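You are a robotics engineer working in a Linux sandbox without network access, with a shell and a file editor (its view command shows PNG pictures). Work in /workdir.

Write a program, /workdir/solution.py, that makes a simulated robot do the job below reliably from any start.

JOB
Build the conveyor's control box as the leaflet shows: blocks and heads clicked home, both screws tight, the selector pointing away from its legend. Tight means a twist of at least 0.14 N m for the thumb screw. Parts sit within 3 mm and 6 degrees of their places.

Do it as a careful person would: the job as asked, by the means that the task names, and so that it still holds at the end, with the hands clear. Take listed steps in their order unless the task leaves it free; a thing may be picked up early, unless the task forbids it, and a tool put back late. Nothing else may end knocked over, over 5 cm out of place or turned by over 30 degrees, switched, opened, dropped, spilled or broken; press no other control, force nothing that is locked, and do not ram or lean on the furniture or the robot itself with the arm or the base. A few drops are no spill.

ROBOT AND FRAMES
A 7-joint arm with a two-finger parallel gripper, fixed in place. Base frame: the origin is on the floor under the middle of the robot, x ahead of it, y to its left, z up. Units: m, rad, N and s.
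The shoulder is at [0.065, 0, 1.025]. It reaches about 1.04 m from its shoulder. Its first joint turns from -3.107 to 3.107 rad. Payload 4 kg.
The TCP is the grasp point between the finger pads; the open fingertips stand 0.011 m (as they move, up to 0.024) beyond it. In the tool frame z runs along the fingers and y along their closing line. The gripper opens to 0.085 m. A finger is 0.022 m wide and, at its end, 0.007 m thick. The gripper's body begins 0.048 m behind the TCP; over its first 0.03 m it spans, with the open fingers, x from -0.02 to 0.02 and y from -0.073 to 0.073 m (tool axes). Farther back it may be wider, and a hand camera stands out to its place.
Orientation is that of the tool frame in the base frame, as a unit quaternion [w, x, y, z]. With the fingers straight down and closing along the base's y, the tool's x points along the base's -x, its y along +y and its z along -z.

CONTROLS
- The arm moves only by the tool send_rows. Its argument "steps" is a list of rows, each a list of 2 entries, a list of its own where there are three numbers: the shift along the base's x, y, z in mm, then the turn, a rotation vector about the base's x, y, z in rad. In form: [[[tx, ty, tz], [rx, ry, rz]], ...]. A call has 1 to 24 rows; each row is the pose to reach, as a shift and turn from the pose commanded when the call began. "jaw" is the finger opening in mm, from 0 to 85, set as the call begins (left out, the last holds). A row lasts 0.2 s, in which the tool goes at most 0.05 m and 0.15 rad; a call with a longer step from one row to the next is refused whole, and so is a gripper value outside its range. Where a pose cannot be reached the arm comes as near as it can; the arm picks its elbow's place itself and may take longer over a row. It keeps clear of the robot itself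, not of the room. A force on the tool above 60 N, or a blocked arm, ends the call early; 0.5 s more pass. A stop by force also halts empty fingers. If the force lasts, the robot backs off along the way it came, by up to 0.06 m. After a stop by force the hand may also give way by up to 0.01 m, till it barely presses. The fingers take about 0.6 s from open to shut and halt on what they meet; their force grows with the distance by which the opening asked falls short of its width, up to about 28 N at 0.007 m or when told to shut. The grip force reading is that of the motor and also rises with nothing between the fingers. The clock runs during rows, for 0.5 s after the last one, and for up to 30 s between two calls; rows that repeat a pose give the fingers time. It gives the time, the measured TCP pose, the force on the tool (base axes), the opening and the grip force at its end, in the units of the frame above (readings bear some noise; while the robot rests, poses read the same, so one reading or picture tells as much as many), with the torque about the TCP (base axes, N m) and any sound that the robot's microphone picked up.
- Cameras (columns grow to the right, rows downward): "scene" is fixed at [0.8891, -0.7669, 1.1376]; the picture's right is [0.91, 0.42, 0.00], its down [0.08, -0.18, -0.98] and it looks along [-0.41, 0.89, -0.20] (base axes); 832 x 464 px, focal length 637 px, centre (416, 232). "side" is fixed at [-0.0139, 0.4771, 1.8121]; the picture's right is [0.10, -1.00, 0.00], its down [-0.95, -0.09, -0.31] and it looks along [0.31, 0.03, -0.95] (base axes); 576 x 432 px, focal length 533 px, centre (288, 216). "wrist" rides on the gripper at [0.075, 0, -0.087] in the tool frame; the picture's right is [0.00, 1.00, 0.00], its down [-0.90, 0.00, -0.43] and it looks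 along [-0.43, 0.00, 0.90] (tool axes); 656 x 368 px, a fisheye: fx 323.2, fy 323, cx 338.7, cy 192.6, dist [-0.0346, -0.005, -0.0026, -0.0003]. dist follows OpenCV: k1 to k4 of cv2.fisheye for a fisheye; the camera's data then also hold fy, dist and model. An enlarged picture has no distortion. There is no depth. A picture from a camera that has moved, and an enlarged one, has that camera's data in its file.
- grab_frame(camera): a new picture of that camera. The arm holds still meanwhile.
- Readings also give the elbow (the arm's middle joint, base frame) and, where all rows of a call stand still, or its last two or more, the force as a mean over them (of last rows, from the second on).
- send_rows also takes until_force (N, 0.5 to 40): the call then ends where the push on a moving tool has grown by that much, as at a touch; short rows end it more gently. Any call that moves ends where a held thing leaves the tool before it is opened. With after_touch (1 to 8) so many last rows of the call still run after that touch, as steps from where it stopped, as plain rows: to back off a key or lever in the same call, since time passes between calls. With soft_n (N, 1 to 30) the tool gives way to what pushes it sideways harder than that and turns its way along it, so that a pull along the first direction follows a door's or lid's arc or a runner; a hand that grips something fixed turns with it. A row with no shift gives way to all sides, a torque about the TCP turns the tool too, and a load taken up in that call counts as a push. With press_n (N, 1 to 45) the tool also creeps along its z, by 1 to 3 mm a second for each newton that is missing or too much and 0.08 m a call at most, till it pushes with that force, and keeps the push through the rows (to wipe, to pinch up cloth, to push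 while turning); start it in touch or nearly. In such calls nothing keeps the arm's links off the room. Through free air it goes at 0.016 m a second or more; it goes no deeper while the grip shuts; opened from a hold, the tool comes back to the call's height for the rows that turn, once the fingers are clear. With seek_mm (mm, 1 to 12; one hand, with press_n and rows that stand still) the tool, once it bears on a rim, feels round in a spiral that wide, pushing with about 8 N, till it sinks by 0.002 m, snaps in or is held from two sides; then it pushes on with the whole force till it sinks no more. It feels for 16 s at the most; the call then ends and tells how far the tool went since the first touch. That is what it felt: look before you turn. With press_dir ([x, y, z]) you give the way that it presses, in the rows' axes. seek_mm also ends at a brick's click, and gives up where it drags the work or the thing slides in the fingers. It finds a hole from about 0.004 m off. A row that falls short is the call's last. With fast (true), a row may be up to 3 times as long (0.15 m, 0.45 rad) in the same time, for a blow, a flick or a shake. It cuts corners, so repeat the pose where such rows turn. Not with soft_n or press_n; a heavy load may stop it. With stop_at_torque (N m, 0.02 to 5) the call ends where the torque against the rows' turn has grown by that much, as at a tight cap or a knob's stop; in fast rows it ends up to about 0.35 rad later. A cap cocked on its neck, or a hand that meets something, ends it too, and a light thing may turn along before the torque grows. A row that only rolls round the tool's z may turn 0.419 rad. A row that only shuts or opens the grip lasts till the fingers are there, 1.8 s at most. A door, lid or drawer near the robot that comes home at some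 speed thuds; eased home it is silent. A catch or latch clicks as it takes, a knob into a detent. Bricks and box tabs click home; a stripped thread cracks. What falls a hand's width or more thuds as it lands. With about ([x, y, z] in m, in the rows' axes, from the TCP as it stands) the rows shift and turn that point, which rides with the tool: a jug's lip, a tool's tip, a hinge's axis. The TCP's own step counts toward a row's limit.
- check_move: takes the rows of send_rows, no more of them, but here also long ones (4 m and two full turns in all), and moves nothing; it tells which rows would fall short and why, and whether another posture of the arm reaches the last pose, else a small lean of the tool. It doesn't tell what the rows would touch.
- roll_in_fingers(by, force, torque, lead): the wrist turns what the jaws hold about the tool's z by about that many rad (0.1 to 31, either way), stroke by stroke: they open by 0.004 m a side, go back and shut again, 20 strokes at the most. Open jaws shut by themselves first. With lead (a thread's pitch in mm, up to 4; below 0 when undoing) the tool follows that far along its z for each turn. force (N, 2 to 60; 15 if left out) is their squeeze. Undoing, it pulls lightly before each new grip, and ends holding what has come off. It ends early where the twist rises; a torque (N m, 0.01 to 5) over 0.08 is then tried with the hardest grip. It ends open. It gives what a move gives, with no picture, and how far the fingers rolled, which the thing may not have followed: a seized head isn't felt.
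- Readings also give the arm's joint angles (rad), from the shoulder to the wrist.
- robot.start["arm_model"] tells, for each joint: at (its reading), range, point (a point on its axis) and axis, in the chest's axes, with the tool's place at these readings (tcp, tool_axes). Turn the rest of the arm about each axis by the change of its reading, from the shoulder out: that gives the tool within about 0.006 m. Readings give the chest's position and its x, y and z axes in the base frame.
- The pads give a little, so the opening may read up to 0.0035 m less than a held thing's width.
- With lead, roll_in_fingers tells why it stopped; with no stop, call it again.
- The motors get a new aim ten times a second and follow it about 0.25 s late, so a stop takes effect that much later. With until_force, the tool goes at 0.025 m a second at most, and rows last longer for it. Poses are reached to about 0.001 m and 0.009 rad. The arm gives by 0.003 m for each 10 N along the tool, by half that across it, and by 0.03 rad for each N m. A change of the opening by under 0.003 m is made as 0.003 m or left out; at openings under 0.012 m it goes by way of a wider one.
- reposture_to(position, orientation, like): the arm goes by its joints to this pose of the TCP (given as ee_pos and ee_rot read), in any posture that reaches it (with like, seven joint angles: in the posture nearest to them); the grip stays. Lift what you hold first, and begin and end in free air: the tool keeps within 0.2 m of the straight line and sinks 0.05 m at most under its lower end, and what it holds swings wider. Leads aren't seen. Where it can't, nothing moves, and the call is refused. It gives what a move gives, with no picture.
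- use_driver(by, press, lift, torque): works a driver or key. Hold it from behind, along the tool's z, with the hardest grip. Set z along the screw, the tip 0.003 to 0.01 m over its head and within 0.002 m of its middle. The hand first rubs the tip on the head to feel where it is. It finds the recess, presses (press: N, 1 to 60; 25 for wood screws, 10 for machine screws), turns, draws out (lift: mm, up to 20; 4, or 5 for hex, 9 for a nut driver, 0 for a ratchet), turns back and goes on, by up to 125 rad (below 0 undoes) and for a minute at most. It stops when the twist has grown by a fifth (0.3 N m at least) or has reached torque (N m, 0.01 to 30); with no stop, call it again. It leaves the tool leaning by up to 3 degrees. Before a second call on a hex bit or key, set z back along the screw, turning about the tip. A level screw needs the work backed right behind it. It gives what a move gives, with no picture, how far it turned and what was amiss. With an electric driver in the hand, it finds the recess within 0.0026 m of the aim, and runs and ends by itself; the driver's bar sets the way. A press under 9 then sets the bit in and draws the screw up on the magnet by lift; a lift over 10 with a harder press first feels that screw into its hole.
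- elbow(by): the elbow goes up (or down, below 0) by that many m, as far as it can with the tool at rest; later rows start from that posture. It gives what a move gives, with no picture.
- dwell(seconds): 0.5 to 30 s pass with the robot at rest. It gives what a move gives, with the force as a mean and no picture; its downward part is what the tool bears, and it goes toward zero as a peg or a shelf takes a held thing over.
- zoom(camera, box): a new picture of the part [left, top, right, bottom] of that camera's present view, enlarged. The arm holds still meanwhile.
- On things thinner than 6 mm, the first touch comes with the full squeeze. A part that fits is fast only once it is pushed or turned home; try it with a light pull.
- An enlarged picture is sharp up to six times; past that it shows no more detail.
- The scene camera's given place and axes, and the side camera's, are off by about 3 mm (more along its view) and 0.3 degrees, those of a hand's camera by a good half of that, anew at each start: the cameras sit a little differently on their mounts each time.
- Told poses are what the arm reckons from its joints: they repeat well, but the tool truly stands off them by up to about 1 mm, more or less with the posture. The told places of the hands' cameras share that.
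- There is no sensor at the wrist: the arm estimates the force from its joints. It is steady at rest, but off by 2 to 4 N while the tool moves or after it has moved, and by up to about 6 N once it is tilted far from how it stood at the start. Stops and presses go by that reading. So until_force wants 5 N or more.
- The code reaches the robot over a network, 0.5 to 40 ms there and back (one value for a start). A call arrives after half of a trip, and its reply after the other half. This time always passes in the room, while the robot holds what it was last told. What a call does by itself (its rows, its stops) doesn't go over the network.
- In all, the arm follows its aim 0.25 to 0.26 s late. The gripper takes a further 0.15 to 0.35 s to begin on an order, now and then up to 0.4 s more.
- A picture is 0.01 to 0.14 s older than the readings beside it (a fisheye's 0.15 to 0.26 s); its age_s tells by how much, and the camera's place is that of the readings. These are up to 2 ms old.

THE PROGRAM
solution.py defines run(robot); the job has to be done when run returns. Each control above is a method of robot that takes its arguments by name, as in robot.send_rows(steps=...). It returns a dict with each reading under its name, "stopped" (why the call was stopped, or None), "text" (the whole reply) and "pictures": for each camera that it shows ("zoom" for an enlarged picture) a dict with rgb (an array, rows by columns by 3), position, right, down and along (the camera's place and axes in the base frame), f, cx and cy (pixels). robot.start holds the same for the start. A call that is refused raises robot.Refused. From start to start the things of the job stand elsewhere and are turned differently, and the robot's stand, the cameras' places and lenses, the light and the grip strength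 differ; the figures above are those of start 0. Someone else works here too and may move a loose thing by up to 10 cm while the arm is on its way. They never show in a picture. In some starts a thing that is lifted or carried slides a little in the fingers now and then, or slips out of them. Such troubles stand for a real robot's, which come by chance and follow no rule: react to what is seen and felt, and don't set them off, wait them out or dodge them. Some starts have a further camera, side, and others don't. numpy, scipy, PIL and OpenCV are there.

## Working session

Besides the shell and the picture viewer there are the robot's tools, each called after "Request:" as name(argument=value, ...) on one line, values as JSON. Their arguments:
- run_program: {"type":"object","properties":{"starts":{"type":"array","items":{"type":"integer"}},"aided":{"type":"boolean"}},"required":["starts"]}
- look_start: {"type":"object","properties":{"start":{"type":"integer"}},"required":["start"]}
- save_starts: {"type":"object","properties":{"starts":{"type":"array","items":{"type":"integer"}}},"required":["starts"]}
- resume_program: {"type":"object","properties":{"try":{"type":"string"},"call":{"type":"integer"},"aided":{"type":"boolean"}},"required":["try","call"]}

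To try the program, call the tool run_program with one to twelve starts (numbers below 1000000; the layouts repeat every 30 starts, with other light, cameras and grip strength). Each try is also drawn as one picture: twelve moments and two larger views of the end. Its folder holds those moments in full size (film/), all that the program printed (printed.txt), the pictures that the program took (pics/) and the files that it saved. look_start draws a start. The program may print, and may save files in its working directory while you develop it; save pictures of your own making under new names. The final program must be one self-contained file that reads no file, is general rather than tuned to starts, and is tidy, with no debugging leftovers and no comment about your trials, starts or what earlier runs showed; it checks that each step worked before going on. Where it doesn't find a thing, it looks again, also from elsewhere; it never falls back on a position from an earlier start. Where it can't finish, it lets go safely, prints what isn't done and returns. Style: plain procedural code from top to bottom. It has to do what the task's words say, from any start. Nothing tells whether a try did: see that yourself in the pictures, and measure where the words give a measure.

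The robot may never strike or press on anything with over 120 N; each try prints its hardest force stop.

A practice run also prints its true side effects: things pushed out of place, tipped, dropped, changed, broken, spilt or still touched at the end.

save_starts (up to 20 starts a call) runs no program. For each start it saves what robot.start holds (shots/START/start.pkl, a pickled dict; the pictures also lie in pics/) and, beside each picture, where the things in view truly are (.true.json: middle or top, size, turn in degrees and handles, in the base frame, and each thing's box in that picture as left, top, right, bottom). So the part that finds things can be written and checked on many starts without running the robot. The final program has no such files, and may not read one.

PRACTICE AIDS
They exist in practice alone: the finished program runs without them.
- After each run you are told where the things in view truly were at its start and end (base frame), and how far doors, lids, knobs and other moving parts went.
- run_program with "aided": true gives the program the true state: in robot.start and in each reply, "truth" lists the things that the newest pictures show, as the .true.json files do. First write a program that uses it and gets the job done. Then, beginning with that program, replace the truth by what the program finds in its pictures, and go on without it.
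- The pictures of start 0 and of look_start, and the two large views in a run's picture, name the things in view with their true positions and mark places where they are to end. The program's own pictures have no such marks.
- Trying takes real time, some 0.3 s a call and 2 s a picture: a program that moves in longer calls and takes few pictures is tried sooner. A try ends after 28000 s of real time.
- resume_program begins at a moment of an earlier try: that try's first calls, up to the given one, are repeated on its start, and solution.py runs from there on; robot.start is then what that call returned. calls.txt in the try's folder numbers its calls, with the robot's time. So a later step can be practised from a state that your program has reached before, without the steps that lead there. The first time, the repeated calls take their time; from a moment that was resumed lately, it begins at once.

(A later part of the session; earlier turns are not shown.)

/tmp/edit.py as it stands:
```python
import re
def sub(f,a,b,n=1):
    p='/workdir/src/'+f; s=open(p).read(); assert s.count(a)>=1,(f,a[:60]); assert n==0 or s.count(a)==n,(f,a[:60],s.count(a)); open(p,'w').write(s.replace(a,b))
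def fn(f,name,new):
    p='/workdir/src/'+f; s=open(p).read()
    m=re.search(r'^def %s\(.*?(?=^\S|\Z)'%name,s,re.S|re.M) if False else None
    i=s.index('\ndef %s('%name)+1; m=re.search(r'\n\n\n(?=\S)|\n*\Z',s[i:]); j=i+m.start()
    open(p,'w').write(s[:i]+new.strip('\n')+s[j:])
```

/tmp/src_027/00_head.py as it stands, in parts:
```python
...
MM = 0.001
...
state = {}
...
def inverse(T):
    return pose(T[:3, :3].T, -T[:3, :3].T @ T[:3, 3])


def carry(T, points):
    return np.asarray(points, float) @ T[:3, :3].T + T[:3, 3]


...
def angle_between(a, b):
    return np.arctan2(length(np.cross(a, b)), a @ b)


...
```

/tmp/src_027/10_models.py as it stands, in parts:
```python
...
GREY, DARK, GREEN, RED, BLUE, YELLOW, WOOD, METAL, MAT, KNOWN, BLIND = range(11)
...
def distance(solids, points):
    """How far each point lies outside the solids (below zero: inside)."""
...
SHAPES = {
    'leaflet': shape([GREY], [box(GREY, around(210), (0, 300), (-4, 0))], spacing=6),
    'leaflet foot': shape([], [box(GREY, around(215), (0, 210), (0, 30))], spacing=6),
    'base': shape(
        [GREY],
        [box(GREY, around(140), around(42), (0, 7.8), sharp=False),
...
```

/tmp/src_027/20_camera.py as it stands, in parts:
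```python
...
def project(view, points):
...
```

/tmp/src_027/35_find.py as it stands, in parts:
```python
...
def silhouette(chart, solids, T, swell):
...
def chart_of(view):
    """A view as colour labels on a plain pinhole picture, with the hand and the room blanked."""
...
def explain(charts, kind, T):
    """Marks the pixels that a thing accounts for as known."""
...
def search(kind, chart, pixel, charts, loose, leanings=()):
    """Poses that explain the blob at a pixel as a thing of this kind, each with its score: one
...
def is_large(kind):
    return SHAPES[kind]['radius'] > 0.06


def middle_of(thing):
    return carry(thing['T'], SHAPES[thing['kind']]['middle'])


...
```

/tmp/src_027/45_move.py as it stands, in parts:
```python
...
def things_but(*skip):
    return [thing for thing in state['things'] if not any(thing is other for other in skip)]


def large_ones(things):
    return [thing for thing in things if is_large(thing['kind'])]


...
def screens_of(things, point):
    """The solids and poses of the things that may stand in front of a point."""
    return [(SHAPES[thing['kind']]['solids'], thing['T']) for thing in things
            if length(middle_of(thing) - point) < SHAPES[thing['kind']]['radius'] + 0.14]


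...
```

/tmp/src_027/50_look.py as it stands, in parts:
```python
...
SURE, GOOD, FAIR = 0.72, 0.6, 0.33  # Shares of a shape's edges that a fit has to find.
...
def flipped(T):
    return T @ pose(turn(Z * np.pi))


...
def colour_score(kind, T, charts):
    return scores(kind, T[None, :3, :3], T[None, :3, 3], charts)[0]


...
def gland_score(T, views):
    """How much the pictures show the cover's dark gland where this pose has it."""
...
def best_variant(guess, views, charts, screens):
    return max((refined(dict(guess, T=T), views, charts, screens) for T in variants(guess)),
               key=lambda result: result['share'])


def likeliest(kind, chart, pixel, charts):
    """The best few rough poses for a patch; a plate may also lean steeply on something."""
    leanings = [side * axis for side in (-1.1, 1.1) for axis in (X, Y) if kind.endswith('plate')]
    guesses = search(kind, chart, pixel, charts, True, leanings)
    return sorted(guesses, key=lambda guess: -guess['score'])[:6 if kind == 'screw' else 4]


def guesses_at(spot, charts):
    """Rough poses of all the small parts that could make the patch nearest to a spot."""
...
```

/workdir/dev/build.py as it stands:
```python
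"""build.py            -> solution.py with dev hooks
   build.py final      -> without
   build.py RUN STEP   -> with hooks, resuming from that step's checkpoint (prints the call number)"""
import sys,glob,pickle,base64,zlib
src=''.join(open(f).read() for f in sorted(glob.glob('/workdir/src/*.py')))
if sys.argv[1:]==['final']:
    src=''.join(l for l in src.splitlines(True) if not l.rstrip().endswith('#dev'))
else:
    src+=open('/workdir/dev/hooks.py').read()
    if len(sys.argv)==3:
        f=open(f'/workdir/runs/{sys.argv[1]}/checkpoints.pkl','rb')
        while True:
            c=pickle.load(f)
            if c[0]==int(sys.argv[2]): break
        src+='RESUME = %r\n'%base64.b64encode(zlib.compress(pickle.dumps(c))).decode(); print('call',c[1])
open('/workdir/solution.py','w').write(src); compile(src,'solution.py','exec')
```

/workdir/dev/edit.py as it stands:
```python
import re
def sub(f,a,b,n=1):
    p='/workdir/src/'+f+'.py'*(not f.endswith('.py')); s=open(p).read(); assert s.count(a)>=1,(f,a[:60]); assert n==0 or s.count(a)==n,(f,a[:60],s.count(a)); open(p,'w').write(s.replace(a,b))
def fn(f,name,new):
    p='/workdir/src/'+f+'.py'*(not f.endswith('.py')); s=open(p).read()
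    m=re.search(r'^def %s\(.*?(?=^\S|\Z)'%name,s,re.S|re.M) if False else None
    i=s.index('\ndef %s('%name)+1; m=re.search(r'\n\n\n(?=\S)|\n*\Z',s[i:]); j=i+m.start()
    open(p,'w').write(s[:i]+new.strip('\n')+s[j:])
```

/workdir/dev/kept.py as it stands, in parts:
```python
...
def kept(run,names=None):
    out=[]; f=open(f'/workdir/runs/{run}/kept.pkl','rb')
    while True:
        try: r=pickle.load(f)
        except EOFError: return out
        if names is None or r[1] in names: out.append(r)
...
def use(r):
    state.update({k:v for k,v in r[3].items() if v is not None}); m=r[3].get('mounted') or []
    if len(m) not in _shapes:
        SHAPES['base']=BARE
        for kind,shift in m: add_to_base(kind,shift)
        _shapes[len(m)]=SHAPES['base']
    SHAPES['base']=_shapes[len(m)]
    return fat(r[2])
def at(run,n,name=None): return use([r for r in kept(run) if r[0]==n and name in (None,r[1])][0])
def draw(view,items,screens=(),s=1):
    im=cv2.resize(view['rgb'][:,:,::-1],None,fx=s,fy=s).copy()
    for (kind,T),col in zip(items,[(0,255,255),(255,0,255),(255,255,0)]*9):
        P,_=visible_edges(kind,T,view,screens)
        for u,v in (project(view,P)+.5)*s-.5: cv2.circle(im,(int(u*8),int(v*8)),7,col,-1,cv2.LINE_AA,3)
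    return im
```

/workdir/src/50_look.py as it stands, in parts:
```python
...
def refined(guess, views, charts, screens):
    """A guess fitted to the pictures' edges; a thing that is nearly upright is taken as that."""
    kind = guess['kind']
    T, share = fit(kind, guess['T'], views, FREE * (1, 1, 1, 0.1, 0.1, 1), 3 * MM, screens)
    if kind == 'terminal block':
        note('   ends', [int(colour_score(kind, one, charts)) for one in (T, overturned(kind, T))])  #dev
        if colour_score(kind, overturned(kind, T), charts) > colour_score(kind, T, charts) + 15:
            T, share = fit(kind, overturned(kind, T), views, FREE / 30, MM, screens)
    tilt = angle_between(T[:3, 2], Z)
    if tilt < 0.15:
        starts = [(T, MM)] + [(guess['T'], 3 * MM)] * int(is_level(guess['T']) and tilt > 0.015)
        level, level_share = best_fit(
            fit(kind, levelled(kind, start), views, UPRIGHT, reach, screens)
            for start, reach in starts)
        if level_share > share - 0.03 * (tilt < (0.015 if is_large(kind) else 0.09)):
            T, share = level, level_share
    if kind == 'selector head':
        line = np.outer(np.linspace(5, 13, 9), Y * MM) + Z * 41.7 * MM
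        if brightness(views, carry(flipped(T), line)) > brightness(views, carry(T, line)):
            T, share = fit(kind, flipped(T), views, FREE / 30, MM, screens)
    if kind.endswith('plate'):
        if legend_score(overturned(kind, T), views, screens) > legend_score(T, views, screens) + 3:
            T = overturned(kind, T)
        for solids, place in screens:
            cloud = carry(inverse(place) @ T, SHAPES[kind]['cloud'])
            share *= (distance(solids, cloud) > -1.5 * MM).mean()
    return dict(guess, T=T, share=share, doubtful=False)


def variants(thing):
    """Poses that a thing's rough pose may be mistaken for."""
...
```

```bash
cd /workdir && awk '$1>=170' runs/027_start92/log.txt | grep -v "elbow\|[0-9] base \[\|seated?\|before grip\| plan " | cut -c1-150 | sed -n 1,70p;  grep  "heard" runs/027_start92/trace.txt | sed 's/ .*\[.heard/ heard/' | cut -c1-40 | paste -s; cat dev/kept.py
```

```text
172 gripped 36.0 40.7 [0.3, -0.1, 1.2] [ 0.07 -0.2  -0.34]
175 DROPPED red block up 105 at [-71. -20.] [0.44 0.12]
176 MISHAP dropped on purpose
185 identify base [458.   49.3 739.5] yaw -90.7 tilt 0.0 0.79
190 identify red block [455.9  47.1 785.4] yaw 77.6 tilt 0.0 0.25
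190    searched [('red block', '[455.9  47.1 785.4] yaw 77.6 tilt 0.0', 0.0, -463)]
190 find: not there red block
194 identify base [457.9  49.2 739.6] yaw -90.7 tilt 0.0 0.81
218 survey [('leaflet', '[711.5 166.2 746.3] yaw -88.8 tilt 60.0', 56852), ('cover', '[ 609.7 -162.7  739.4] yaw -95.6 tilt 0.0', 12958), ('drilled ra
222 identify red block [302.2  95.2 746. ] yaw 76.7 tilt 89.4 0.8
233 gripped 36.0 40.4 [0.9, -1.1, 1.1] [-0.71 -0.03  0.05]
239 in hand [0.1 0.3 0.1] [-0.  -0.9  0. ] 0.89 0.89
244 touch [-0.05 -0.08 -0.16] [4.0, -1.1, 0.7]
251 identify red block [442.  282.4 739.9] yaw 140.0 tilt 0.0 0.87
258 gripped 36.0 41.1 [-0.9, -1.3, -0.2] [-0.28 -0.4  -0.29]
263 in hand [ 0.7 -0.   0. ] [-0.  -0.4 -0. ] 0.79 0.79
265 touch [ 0.38 -0.16  1.19] [0.3, 1.1, -0.4]
266 pressed {} [ 0.18 -0.06 -0.01] [-3.1, 1.1, 23.3] 1
270 ==== step 5 red block real 1688 s cpu 274 s clock 624.3
275 identify red block [378.1 381.9 740.5] yaw -122.9 tilt 0.0 0.86
281 gripped 36.0 41.5 [-0.2, 0.3, 1.1] [-0.14 -0.31 -0.18]
284 DROPPED red block up 110 at [30. -0.] [0.46 0.02]
285 MISHAP dropped on purpose
296 identify base [458.3  49.9 740. ] yaw -90.7 tilt 0.0 0.69
300 identify red block [456.9  -9.  750.5] yaw 89.7 tilt 0.0 0.22
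300    searched [('red block', '[455.5  -9.8 784.3] yaw 82.9 tilt 142.7', 0.41, 1496), ('mushroom head', '[453.4 -67.2 753.1] yaw 84.1 tilt 82.2', 0.3
308 gripped 36.0 40.9 [1.2, -1.4, 0.9] [-0.08  0.09  0.23]
311 in hand [-0.   0.7 -2.2] [ 0. -2. -0.] 0.65 0.5
316 touch [-0.29  0.39  4.02] [0.5, 0.9, 1.6]
323 identify red block [593.5 132.9 761. ] yaw 111.3 tilt 137.0 0.43
323    searched [('red block', '[591.9 137.9 746. ] yaw 92.8 tilt 90.4', 0.86, 1486), ('red block', '[591.9 137.9 745.9] yaw 73.2 tilt 89.8', 0.86, 14
333 gripped 36.0 40.7 [0.4, 3.0, 2.0] [ 0.3  -0.25  0.11]
339 in hand [0.1 0.6 0.1] [ 0.1 -0.7 -0. ] 0.9 0.9
341 touch [-0.1  -0.19 -0.21] [1.7, -2.6, -0.2]
348 identify red block [600.1 121.2 740.1] yaw -65.7 tilt 0.0 0.88
353 gripped 36.0 40.5 [0.2, 0.8, 1.2] [ 0.01 -0.17 -0.29]
356 in hand [0.1 0.6 0. ] [-0.  -1.3  0. ] 0.82 0.82
359 touch [-0.21  0.07  1.04] [1.0, 0.7, 1.4]
360 pressed {} [-0.11  0.27 -0.16] [-2.4, 0.4, 25.6] 1
364 ==== step 6 terminal block real 2105 s cpu 347 s clock 844.3
368    ends [969, 870]
368 identify terminal block [373.5 198.  740.1] yaw 29.0 tilt 0.0 0.92
379 gripped 36.0 40.8 [1.0, 0.2, 1.3] [-0.04  0.27  0.64]
383 DROPPED terminal block up 99 at [80.  0.] [ 0.46 -0.03]
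384    > ['heard: pop'] 
384 MISHAP dropped on purpose
394 identify base [458.3  49.5 739.7] yaw -90.7 tilt 0.0 0.74
398    ends [830, 855]
398 identify terminal block [461.3 -29.5 780.5] yaw 88.4 tilt 174.2 0.36
398    ends [1136, 1133]
398    ends [1113, 1122]
398    ends [1230, 1246]
398    ends [1210, 1220]
398    searched [('terminal block', '[452.8 -43.  783.5] yaw 9.8 tilt 73.0', 0.45, 1210), ('terminal block', '[461.3 -29.5 780.5] yaw 88.4 tilt 174.2'
402    ends [1120, 1131]
402 identify terminal block [451.9 -43.3 783.7] yaw 6.3 tilt 76.1 0.41
402    ends [1448, 1468]
402    ends [1009, 1016]
402    ends [144, 179]
402    ends [878, 876]
402    searched [('terminal block', '[455.4  -8.9 754.6] yaw -90.9 tilt 179.8', 0.85, 178), ('terminal block', '[470.8 -24.3 793.3] yaw -82.7 tilt 106
406    ends [97, 66]
406 identify terminal block [455.7  -8.2 753.4] yaw -87.8 tilt 179.8 0.37
406    ends [1522, 1495]
406    ends [1431, 1455]
406    ends [1586, 1558]
406    ends [1244, 1248]
406    searched [('terminal block', '[442.1 -26.4 795.4] yaw 81.5 tilt 105.5', 0.32, 1244), ('terminal block', '[453.9 -17.6 778.3] yaw -96.0 tilt 41.
406 find: not there terminal block
410 identify base [458.5  49.3 739.6] yaw -90.7 tilt 0.0 0.74
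64 heard: snap'] None	109 heard: snap'] None	133 heard: snap'] None	157 heard: snap'] None	266 heard: snap'] None	360 heard: snap'] None	384 heard: pop'] None	570 heard: snap'] None
exec(open('/workdir/dev/rect.py').read())
import pickle,time
def note(*a): print(*a)
def keep(*a): pass
BARE=SHAPES['base']
def fat(x):
    if isinstance(x,dict): return {k:(cv2.imdecode(v,1) if k=='rgb' else fat(v)) for k,v in x.items()}
    if isinstance(x,list): return [fat(v) for v in x]
    return x
def kept(run,names=None):
    out=[]; f=open(f'/workdir/runs/{run}/kept.pkl','rb')
    while True:
        try: r=pickle.load(f)
        except EOFError: return out
        if names is None or r[1] in names: out.append(r)
_shapes={}
def use(r):
    state.update({k:v for k,v in r[3].items() if v is not None}); m=r[3].get('mounted') or []
    if len(m) not in _shapes:
        SHAPES['base']=BARE
        for kind,shift in m: add_to_base(kind,shift)
        _shapes[len(m)]=SHAPES['base']
    SHAPES['base']=_shapes[len(m)]
    return fat(r[2])
def at(run,n,name=None): return use([r for r in kept(run) if r[0]==n and name in (None,r[1])][0])
def draw(view,items,screens=(),s=1):
    im=cv2.resize(view['rgb'][:,:,::-1],None,fx=s,fy=s).copy()
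    for (kind,T),col in zip(items,[(0,255,255),(255,0,255),(255,255,0)]*9):
        P,_=visible_edges(kind,T,view,screens)
        for u,v in (project(view,P)+.5)*s-.5: cv2.circle(im,(int(u*8),int(v*8)),7,col,-1,cv2.LINE_AA,3)
    return im
```

```bash
cd /workdir && export OPENBLAS_NUM_THREADS=1 && cat > /tmp/v1.py <<'E'
exec(open('/workdir/dev/kept.py').read())
a=at('027_start90',218,'inspect'); b=at('027_start90',230,'held'); c=at('027_start90',247,'held')
ims=[v['rgb'][:,:,::-1] for v in a[0]]+[b[0]['rgb'][:,:,::-1],c[0]['rgb'][:,:,::-1]]
d=at('027_start92',398,'inspect'); e=at('027_start92',300,'inspect')
ims2=[v['rgb'][:,:,::-1] for v in d[0]+e[0]]
r=lambda L:np.hstack([cv2.resize(i,(400,400)) for i in L])
cv2.imwrite('/tmp/a.png',np.vstack([r(ims),r(ims2)]))
E
python3 /tmp/v1.py
```

```text
(no output)
```

View /tmp/a.png

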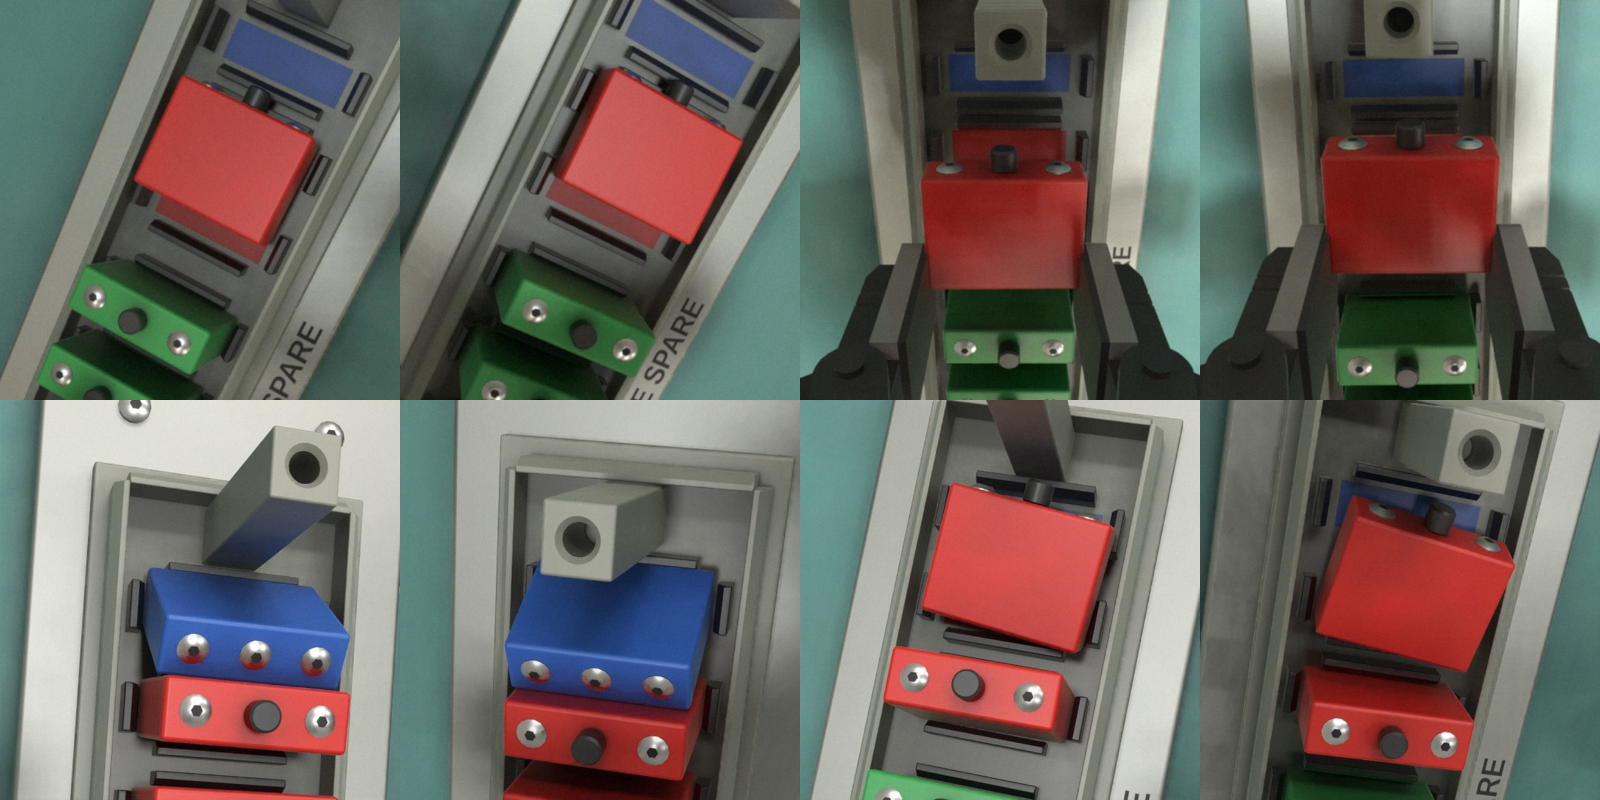

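```bash
cd /workdir && export OPENBLAS_NUM_THREADS=1 && for s in 86 94; do grep -A9 "DROPPED cover" runs/027_start$s/log.txt | grep -v "elbow" | cut -c1-330; done; grep -A22 "DROPPED selector" runs/027_start95/log.txt | grep -v elbow | cut -c1-260; cat > /tmp/v1.py <<'E'
exec(open('/workdir/dev/kept.py').read())
ims=[]
for run,kind in (('027_start86','cover'),('027_start94','cover'),('027_start95','selector head')):
    R=[r for r in kept(run,['inspect']) if r[2][1]['kind']==kind]
    print(run,[r[0] for r in R])
    r=R[1] if kind=='cover' else R[-1]
    ims+=[v['rgb'][:,:,::-1] for v in use(r)[0]]
r=lambda L:np.hstack([cv2.resize(i,(400,400)) for i in L])
cv2.imwrite('/tmp/a.png',np.vstack([r(ims[::2]),r(ims[1::2])]))
E
python3 /tmp/v1.py
```

```text
282 DROPPED cover up 140 at [-222.   37.] [0.57 0.36]
283 MISHAP dropped on purpose
292 identify base [421.9 528.8 740.1] yaw 142.1 tilt 0.0 0.73
296 identify cover [526.6 388.3 763.5] yaw 76.3 tilt 0.0 0.11
296    gland -24.0 -21.0
296 find: not there cover
301 identify base [421.8 529.  740.3] yaw 142.1 tilt 0.0 0.72
323 survey [('leaflet', '[542.4 639.5 745.9] yaw -49.4 tilt 60.0', 61860), ('cover', '[554.1 362.4 743.4] yaw 50.7 tilt 0.0', 13006), ('slotted rack', '[240.8 722.5 740.1] yaw -29.4 tilt 0.0', 11202), ('drilled rack', '[606.8 222.9 741.1] yaw -45.1 tilt 0.0', 10199), ('mushroom head', '[437.2 393.8 740.2] yaw -179.6 tilt 0.0', 1
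327 identify cover [556.3 360.2 745.4] yaw 50.6 tilt 7.2 0.29
224 DROPPED cover up 120 at [-50. 124.] [0.6  0.01]
225 MISHAP dropped on purpose
235 identify base [553.8 134.6 740.4] yaw 178.5 tilt 0.0 0.78
240 identify cover [559.6  48.6 739.4] yaw 178.5 tilt 0.0 0.12
240    gland -21.0 -6.0
240 find: not there cover
244 identify base [553.9 134.7 740.5] yaw 178.5 tilt 0.0 0.75
266 survey [('leaflet', '[798.8 -39.8 746.2] yaw -94.7 tilt 60.0', 69723), ('cover', '[585.1  23.2 744.3] yaw -159.7 tilt 0.0', 10622), ('drilled rack', '[ 537.9 -269.2  741.3] yaw 90.1 tilt 0.0', 10120), ('slotted rack', '[756.3 293.1 740.7] yaw -84.8 tilt 0.0', 10411), ('mushroom head', '[ 706.1 -284.7  740.5] yaw -116.7 tilt 
894 DROPPED selector head up 135 at [-442.  112.] [0.66 0.13]
895 MISHAP dropped on purpose
904 identify base [383.8 494.2 739.9] yaw 141.5 tilt 0.0 0.63
908 identify selector head [587.9 227.4 747.2] yaw 46.7 tilt 0.3 0.07
908    searched [('selector head', '[587.9 227.4 747.2] yaw 46.7 tilt 0.3', 0.0, -1028)]
908 find: not there selector head
912 identify base [384.  494.4 739.5] yaw 141.5 tilt 0.0 0.64
936 survey [('leaflet', '[471.9 658.8 745.4] yaw -49.0 tilt 60.0', 46486), ('drilled rack', '[569.8 190.5 740.3] yaw -44.9 tilt 0.0', 11959), ('slotted rack', '[185.3 693.6 740.1] yaw 133.6 tilt 0.0', 12972), ('mushroom head', '[634.1 229.1 739.9] yaw 99.8 til
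940 identify selector head [585.3 132.2 763. ] yaw -145.9 tilt 25.2 0.23
940    searched [('selector head', '[584.1 134.1 765. ] yaw 118.4 tilt 28.9', 0.24, 1210), ('selector head', '[590.1 138.4 796.3] yaw -35.5 tilt 170.7', 0.24, 1193), ('selector head', '[583.9 133.3 762.9] yaw 170.7 tilt 29.1', 0.23, 1220), ('selector head', '[
940 find: not there selector head
940 find: not there selector head
944 on the box -0.09 False 0.45
948 on the box 0 False 0.45
952 on the box 0.09 False 0.45
956 identify base [383.8 494.6 739.8] yaw 141.5 tilt 0.0 0.65
978 survey [('leaflet', '[471.7 659.  745.4] yaw -49.0 tilt 60.0', 53823), ('drilled rack', '[569.6 190.6 740.3] yaw 135.0 tilt 0.0', 12862), ('slotted rack', '[185.1 693.5 740.2] yaw -46.4 tilt 0.0', 13097), ('mushroom head', '[634.6 229.6 739.9] yaw 22.5 til
983 identify selector head [591.8 146.2 757.4] yaw 96.6 tilt 8.8 0.26
983    searched [('selector head', '[591.8 146.2 757.4] yaw 96.6 tilt 8.8', 0.26, 1081), ('selector head', '[589.6 145.8 800.8] yaw -60.5 tilt 163.0', 0.22, 1164), ('selector head', '[579.9 138.1 764. ] yaw 47.1 tilt 32.9', 0.21, 1141), ('selector head', '[580
983 find: not there selector head
983 MISHAP no selector head is to be seen
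027_start86 [270, 274, 296, 327, 357, 393, 424, 456, 486, 516, 552, 584, 617, 647, 677, 713, 744, 779, 810]
027_start94 [215, 240, 270, 301, 337, 369, 403, 434, 465, 501, 533, 565, 597, 628, 664, 697, 735, 765]
027_start95 [886, 908, 940, 940, 983, 1019, 1019, 1037, 1070, 1102, 1102, 1102, 1102, 1102, 1118, 1128, 1160, 1165, 1196, 1201, 1245, 1245, 1281, 1281, 1298, 1308]
```

View /tmp/a.png

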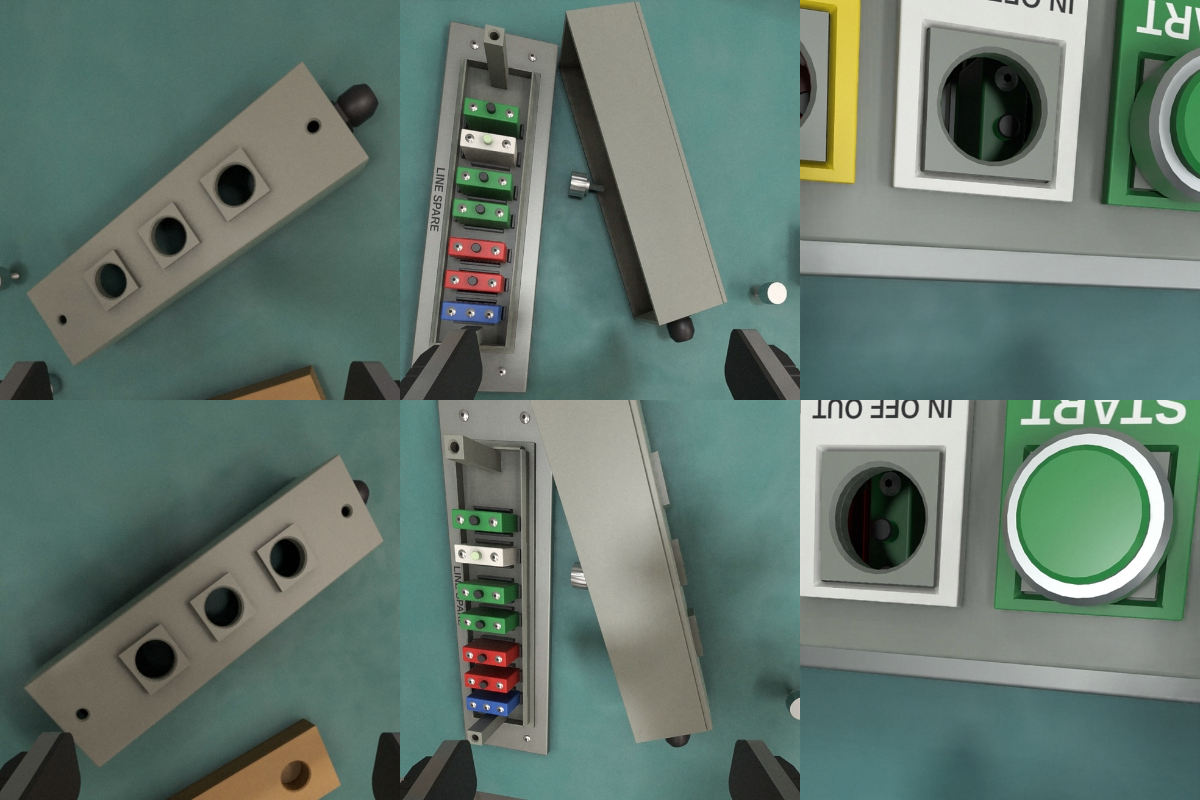

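```bash
cd /workdir && export OPENBLAS_NUM_THREADS=1 && grep "identify cover" runs/027_start79/log.txt | cut -c1-90 | head -8; grep -h "identify cover" runs/02[26]_start*/log.txt | awk '{print $NF}' | sort -n | head -5 | paste -s; awk '$1>=1010' runs/027_start95/log.txt | grep "identify sel\|searched\|MISHAP" | cut -c1-150 | head -20; cat > /tmp/v1.py <<'E'
exec(open('/workdir/dev/kept.py').read())
ims=[]
for n in (940,983,1037):
    ims+=[v['rgb'][:,:,::-1] for v in at('027_start95',n,'inspect')[0]]
r=lambda L:np.hstack([cv2.resize(i,(400,400)) for i in L])
cv2.imwrite('/tmp/a.png',np.vstack([r(ims[::2]),r(ims[1::2])]))
E
python3 /tmp/v1.py; cat > /tmp/st4.py <<'E'
import re,glob,sys,collections,numpy as np
S=collections.defaultdict(list); I=collections.defaultdict(list)
for d in sorted(sum([glob.glob(f'runs/{r}_start*') for r in sys.argv[1:]],[])):
    kind=None; last=None
    for l in open(d+'/log.txt').read().splitlines():
        m=re.search(r'==== step \d+ (.*?) real',l)
        if m: kind=m.group(1)
        if ' in hand ' in l: last=float(l.split()[-2])
        if ' touch [' in l and 'table' not in l and last: S[kind].append(last); last=None
for k,v in S.items(): print(k,len(v),np.sort(v)[:6],np.median(v))
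E
python3 /tmp/st4.py 022 026
```

```text
279 identify cover [583.8 378.1 740. ] yaw -43.7 tilt 0.0 0.8
305 identify cover [395.9 299.9 740.5] yaw -45.0 tilt 6.1 0.13
337 identify cover [345.8 233.1 735.9] yaw -43.4 tilt 3.5 0.37
398 identify cover [238.6 360.2 739.1] yaw 74.8 tilt 1.7 0.38
452 identify cover [243.  373.5 744.3] yaw 74.3 tilt 0.0 0.4
503 identify cover [238.8 359.7 738.9] yaw 75.2 tilt 1.7 0.4
561 identify cover [242.3 366.2 741.5] yaw 75.0 tilt 3.2 0.33
618 identify cover [241.8 366.3 744.8] yaw 74.7 tilt 0.0 0.49
0.05	0.15	0.27	0.62	0.64
1019 identify selector head [581.6 136.3 766. ] yaw -142.0 tilt 28.6 0.21
1019    searched [('selector head', '[583.3 138.  798.1] yaw -140.0 tilt 159.3', 0.23, 1070), ('selector head', '[584.3 141.  764.2] yaw -61.4 tilt 11
1037 identify selector head [392.4 512.7 741.6] yaw -122.7 tilt 17.1 0.36
1037    searched [('selector head', '[392.4 512.7 741.6] yaw -122.7 tilt 17.1', 0.36, 705)]
1037 MISHAP the selector head cannot be grasped
1070 identify selector head [582.3 140.4 760.5] yaw -18.7 tilt 17.3 0.19
1070    searched [('selector head', '[591.7 152.1 804.9] yaw -43.5 tilt 153.0', 0.28, 1203), ('selector head', '[593.9 138.1 762.7] yaw -161.6 tilt 11
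1102 identify selector head [582.4 139.8 766.6] yaw 166.6 tilt 20.1 0.21
1102    searched [('selector head', '[586.3 144.6 801. ] yaw 64.4 tilt 164.8', 0.25, 1159), ('selector head', '[587.7 145.7 804.4] yaw -98.2 tilt 166.
1118 identify selector head [413.4 473.9 777.3] yaw 154.5 tilt 124.9 0.48
1118    searched [('selector head', '[413.4 473.9 777.3] yaw 154.5 tilt 124.9', 0.48, 689)]
1118 MISHAP the selector head cannot be grasped
1128 identify selector head [409.4 476.3 773.8] yaw -78.2 tilt 125.0 0.36
1128    searched [('selector head', '[409.4 476.3 773.8] yaw -78.2 tilt 125.0', 0.36, 532)]
1128 MISHAP the selector head cannot be grasped
1160 identify selector head [582.2 138.  760.9] yaw 175.1 tilt 18.9 0.22
1160    searched [('selector head', '[586.1 139.  764.4] yaw -45.5 tilt 10.5', 0.22, 1366), ('selector head', '[582.2 138.  760.9] yaw 175.1 tilt 18.9
1165 identify selector head [348.  805.3 779.9] yaw 28.3 tilt 169.0 0.15
1165    searched [('selector head', '[348.  805.3 779.9] yaw 28.3 tilt 169.0', 0.15, 1224)]
1196 identify selector head [588.8 137.6 764. ] yaw -137.2 tilt 10.1 0.19
green block 73 [0.7  0.71 0.72 0.72 0.72 0.72] 0.78
lamp block 29 [0.59 0.61 0.62 0.62 0.64 0.64] 0.7
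red block 49 [0.59 0.71 0.74 0.74 0.74 0.75] 0.81
terminal block 26 [0.64 0.72 0.72 0.72 0.73 0.73] 0.77
cover 26 [0.55 0.62 0.63 0.63 0.63 0.64] 0.66
screw 50 [0.63 0.71 0.73 0.76 0.76 0.77] 0.84
green plate 32 [0.39 0.72 0.74 0.75 0.75 0.75] 0.78
white plate 29 [0.74 0.75 0.75 0.75 0.75 0.75] 0.79
yellow plate 30 [0.64 0.73 0.76 0.77 0.77 0.77] 0.8
button head 24 [0.7  0.71 0.73 0.76 0.76 0.77] 0.79
selector head 24 [0.68 0.69 0.69 0.71 0.73 0.73] 0.75
mushroom head 36 [0.77 0.78 0.78 0.79 0.79 0.79] 0.81
```

View /tmp/a.png

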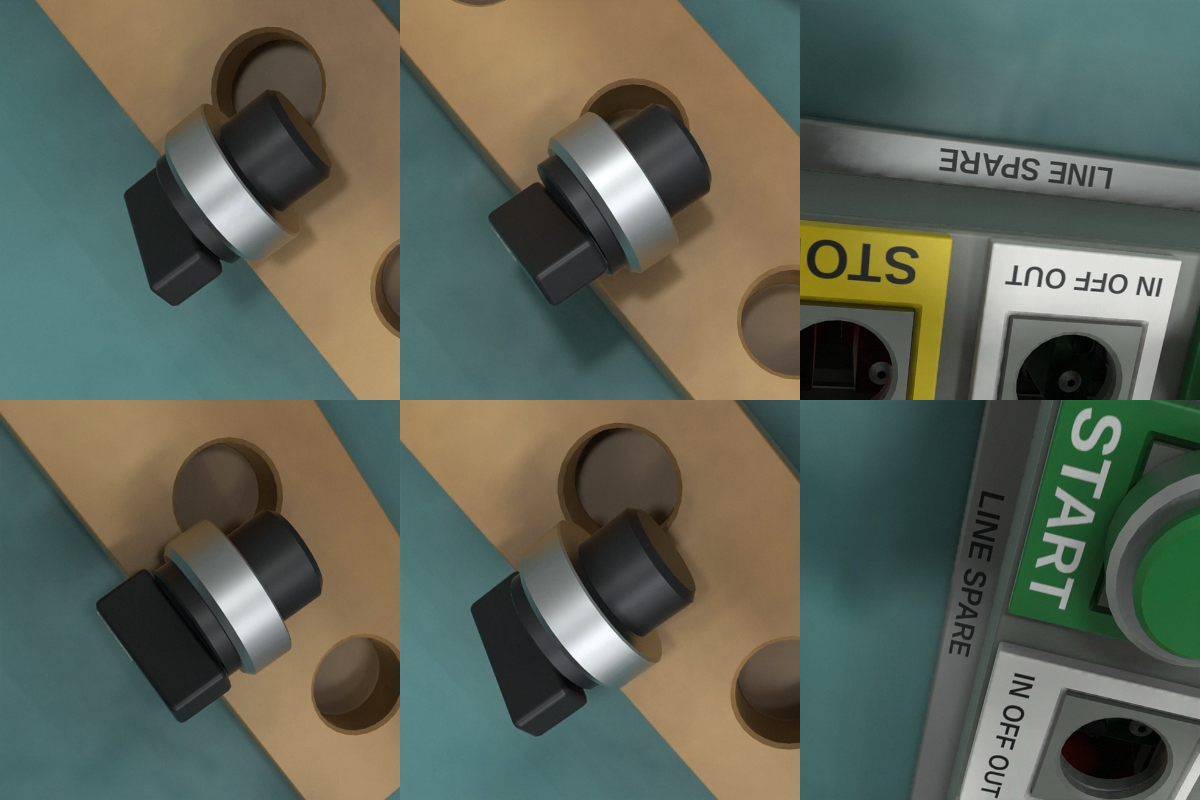

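```bash
cd /workdir && export OPENBLAS_NUM_THREADS=1 && cp -r src /tmp/src_027b && cat > /tmp/e6.py <<'E'
exec(open('/workdir/dev/edit.py').read())
fn('50_look','identify','''
def second_guesses(thing, views):
    """Rough poses of a thing that has fallen on another, where their colours may run together."""
    kind, charts = thing['kind'], [chart_of(view) for view in views]
    for other, chart in product(things_but(thing), charts):
        for solid in SHAPES[other['kind']]['solids']:
            if solid['half'].min() > MM:
                mask = silhouette(chart, [solid], other['T'], 0.5 * MM)
                chart['labels'][mask & (chart['labels'] == solid['colour'])] = KNOWN
    return [guess for chart in charts
            for guess in likeliest(kind, chart, project(chart, middle_of(thing)), charts)]


def identify(thing, views):
    """What the pictures show at a thing's place: the thing itself, refined, or a better guess."""
    kind, spot, others = thing['kind'], middle_of(thing), things_but(thing)
    screens = screens_of(large_ones(others), spot)
    charts = [chart_of(view) for view in views]

    def judged(guess):
        result = best_variant(guess, views, charts, screens)
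        score = colour_score(result['kind'], result['T'], charts)
        return dict(result, score=score, share=result['share'] * (score > 100 or is_large(kind)))
    results = [judged(thing)]
    note('identify', kind, desc(results[0]['T']), round(results[0]['share'], 2))  #dev
    if results[0]['share'] < SURE and not is_large(kind):
        rest = [chart_of(view) for view in views]
        for other in others:
            explain(rest, other['kind'], other['T'])
        results += map(judged, guesses_at(spot, rest))
    if kind != 'base' and max(result['share'] for result in results) < GOOD:
        results += map(judged, second_guesses(thing, views))
    most = max(1, max(result['score'] for result in results))
    best = max(results, key=lambda result: result['share'] ** 2 * (most + result['score']))
    if len(results) > 1: note('   searched', len(results), best['kind'], desc(best['T']), round(float(best['share']), 2), int(best['score']))  #dev
    if kind == 'cover':
        turned = flipped(best['T'])
        if gland_score(turned, views) > gland_score(best['T'], views) + 8:
            best['T'] = turned
    return best
''')
sub('50_look', """            share *= (distance(solids, cloud) > -1.5 * MM).mean()
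""", """            share *= (distance(solids, cloud) > -1.5 * MM).mean()
    elif not is_large(kind):
        middle = carry(T, [SHAPES[kind]['middle']])
        share *= all(distance(solids, carry(inverse(place), middle)) > 0 for solids, place in screens)
""")
E
python3 /tmp/e6.py; python3 dev/build.py final; cat dev/rect.py | head -12; cat > /tmp/t7.py <<'E'
exec(open('/workdir/dev/kept.py').read())
import sys,re
def note(*a): pass
def desc(T): return '%s yaw %.0f tilt %.0f' % ((T[:3, 3] * 1000).round(0), np.degrees(np.arctan2(T[1, 0], T[0, 0])), np.degrees(angle_between(Z, T[:3, 2])))
ims=[]
for a in sys.argv[1:]:
    run,n=a.split('/'); views,thing,others=at('027_start'+run,int(n),'inspect')
    state['things']=[thing]+others; state['vary']=0
    t=time.time(); r=identify(thing,views)
    print(a,thing['kind'],'->',r['kind'],desc(r['T']),round(float(r['share']),2),int(r['score']),'%.0f s'%(time.time()-t),flush=True)
    ims.append(np.vstack([cv2.resize(draw(v,[(r['kind'],r['T'])]),(320,320)) for v in views]))
cv2.imwrite('/tmp/a.png',np.hstack(ims))
E
python3 /tmp/t7.py 90/218 92/300 92/398 95/940 95/983 86/327
```

```text
import json,sys
def loadsrc():
    import glob
    return ''.join(open(f).read() for f in sorted(glob.glob('/workdir/src/*.py')))
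exec(loadsrc())
np.set_printoptions(precision=3,suppress=True,linewidth=200)
state['z']=0.74
def loadview(run,n,kind='zoom'):
    c=json.load(open(f'/workdir/runs/{run}/pics/{n:03d}_{kind}.json')); c['rgb']=cv2.imread(f'/workdir/runs/{run}/pics/{n:03d}_{kind}.png')[:,:,::-1].copy()
    return view_of(c)
def rect(view,o,ex,ey,xr,yr,s=4,grid=10,gamma=1.0):
    xs=np.arange(xr[0],xr[1],1/s); ys=np.arange(yr[1],yr[0],-1/s)
90/218 red block -> red block [267. 483. 767.] yaw -125 tilt 98 0.84 1778 8 s
92/300 red block -> red block [454. -30. 769.] yaw 88 tilt 107 0.82 1736 15 s
92/398 terminal block -> terminal block [457. -35. 754.] yaw 92 tilt 53 0.6 1262 8 s
95/940 selector head -> selector head [585. 134. 763.] yaw 139 tilt 25 0.27 1362 50 s
95/983 selector head -> selector head [592. 146. 757.] yaw 96 tilt 9 0.27 1041 38 s
86/327 cover -> cover [563. 355. 750.] yaw 51 tilt 20 0.76 20968 37 s
```

```bash
cd /workdir; ls; wc -l src/* solution.py; awk 'length>100' solution.py; python3 /tmp/lint.py
```

```text
__pycache__
dev
pics
runs
shots
solution.py
src
start0
    91 src/00_head.py
   250 src/10_models.py
    80 src/20_camera.py
   153 src/30_fit.py
   212 src/35_find.py
   204 src/40_arm.py
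    99 src/45_move.py
   346 src/50_look.py
   216 src/60_plan.py
   403 src/70_work.py
   159 src/80_run.py
  2168 solution.py
  4381 total
        share *= all(distance(solids, carry(inverse(place), middle)) > 0 for solids, place in screens)
unused ['run']
unused imports []
```

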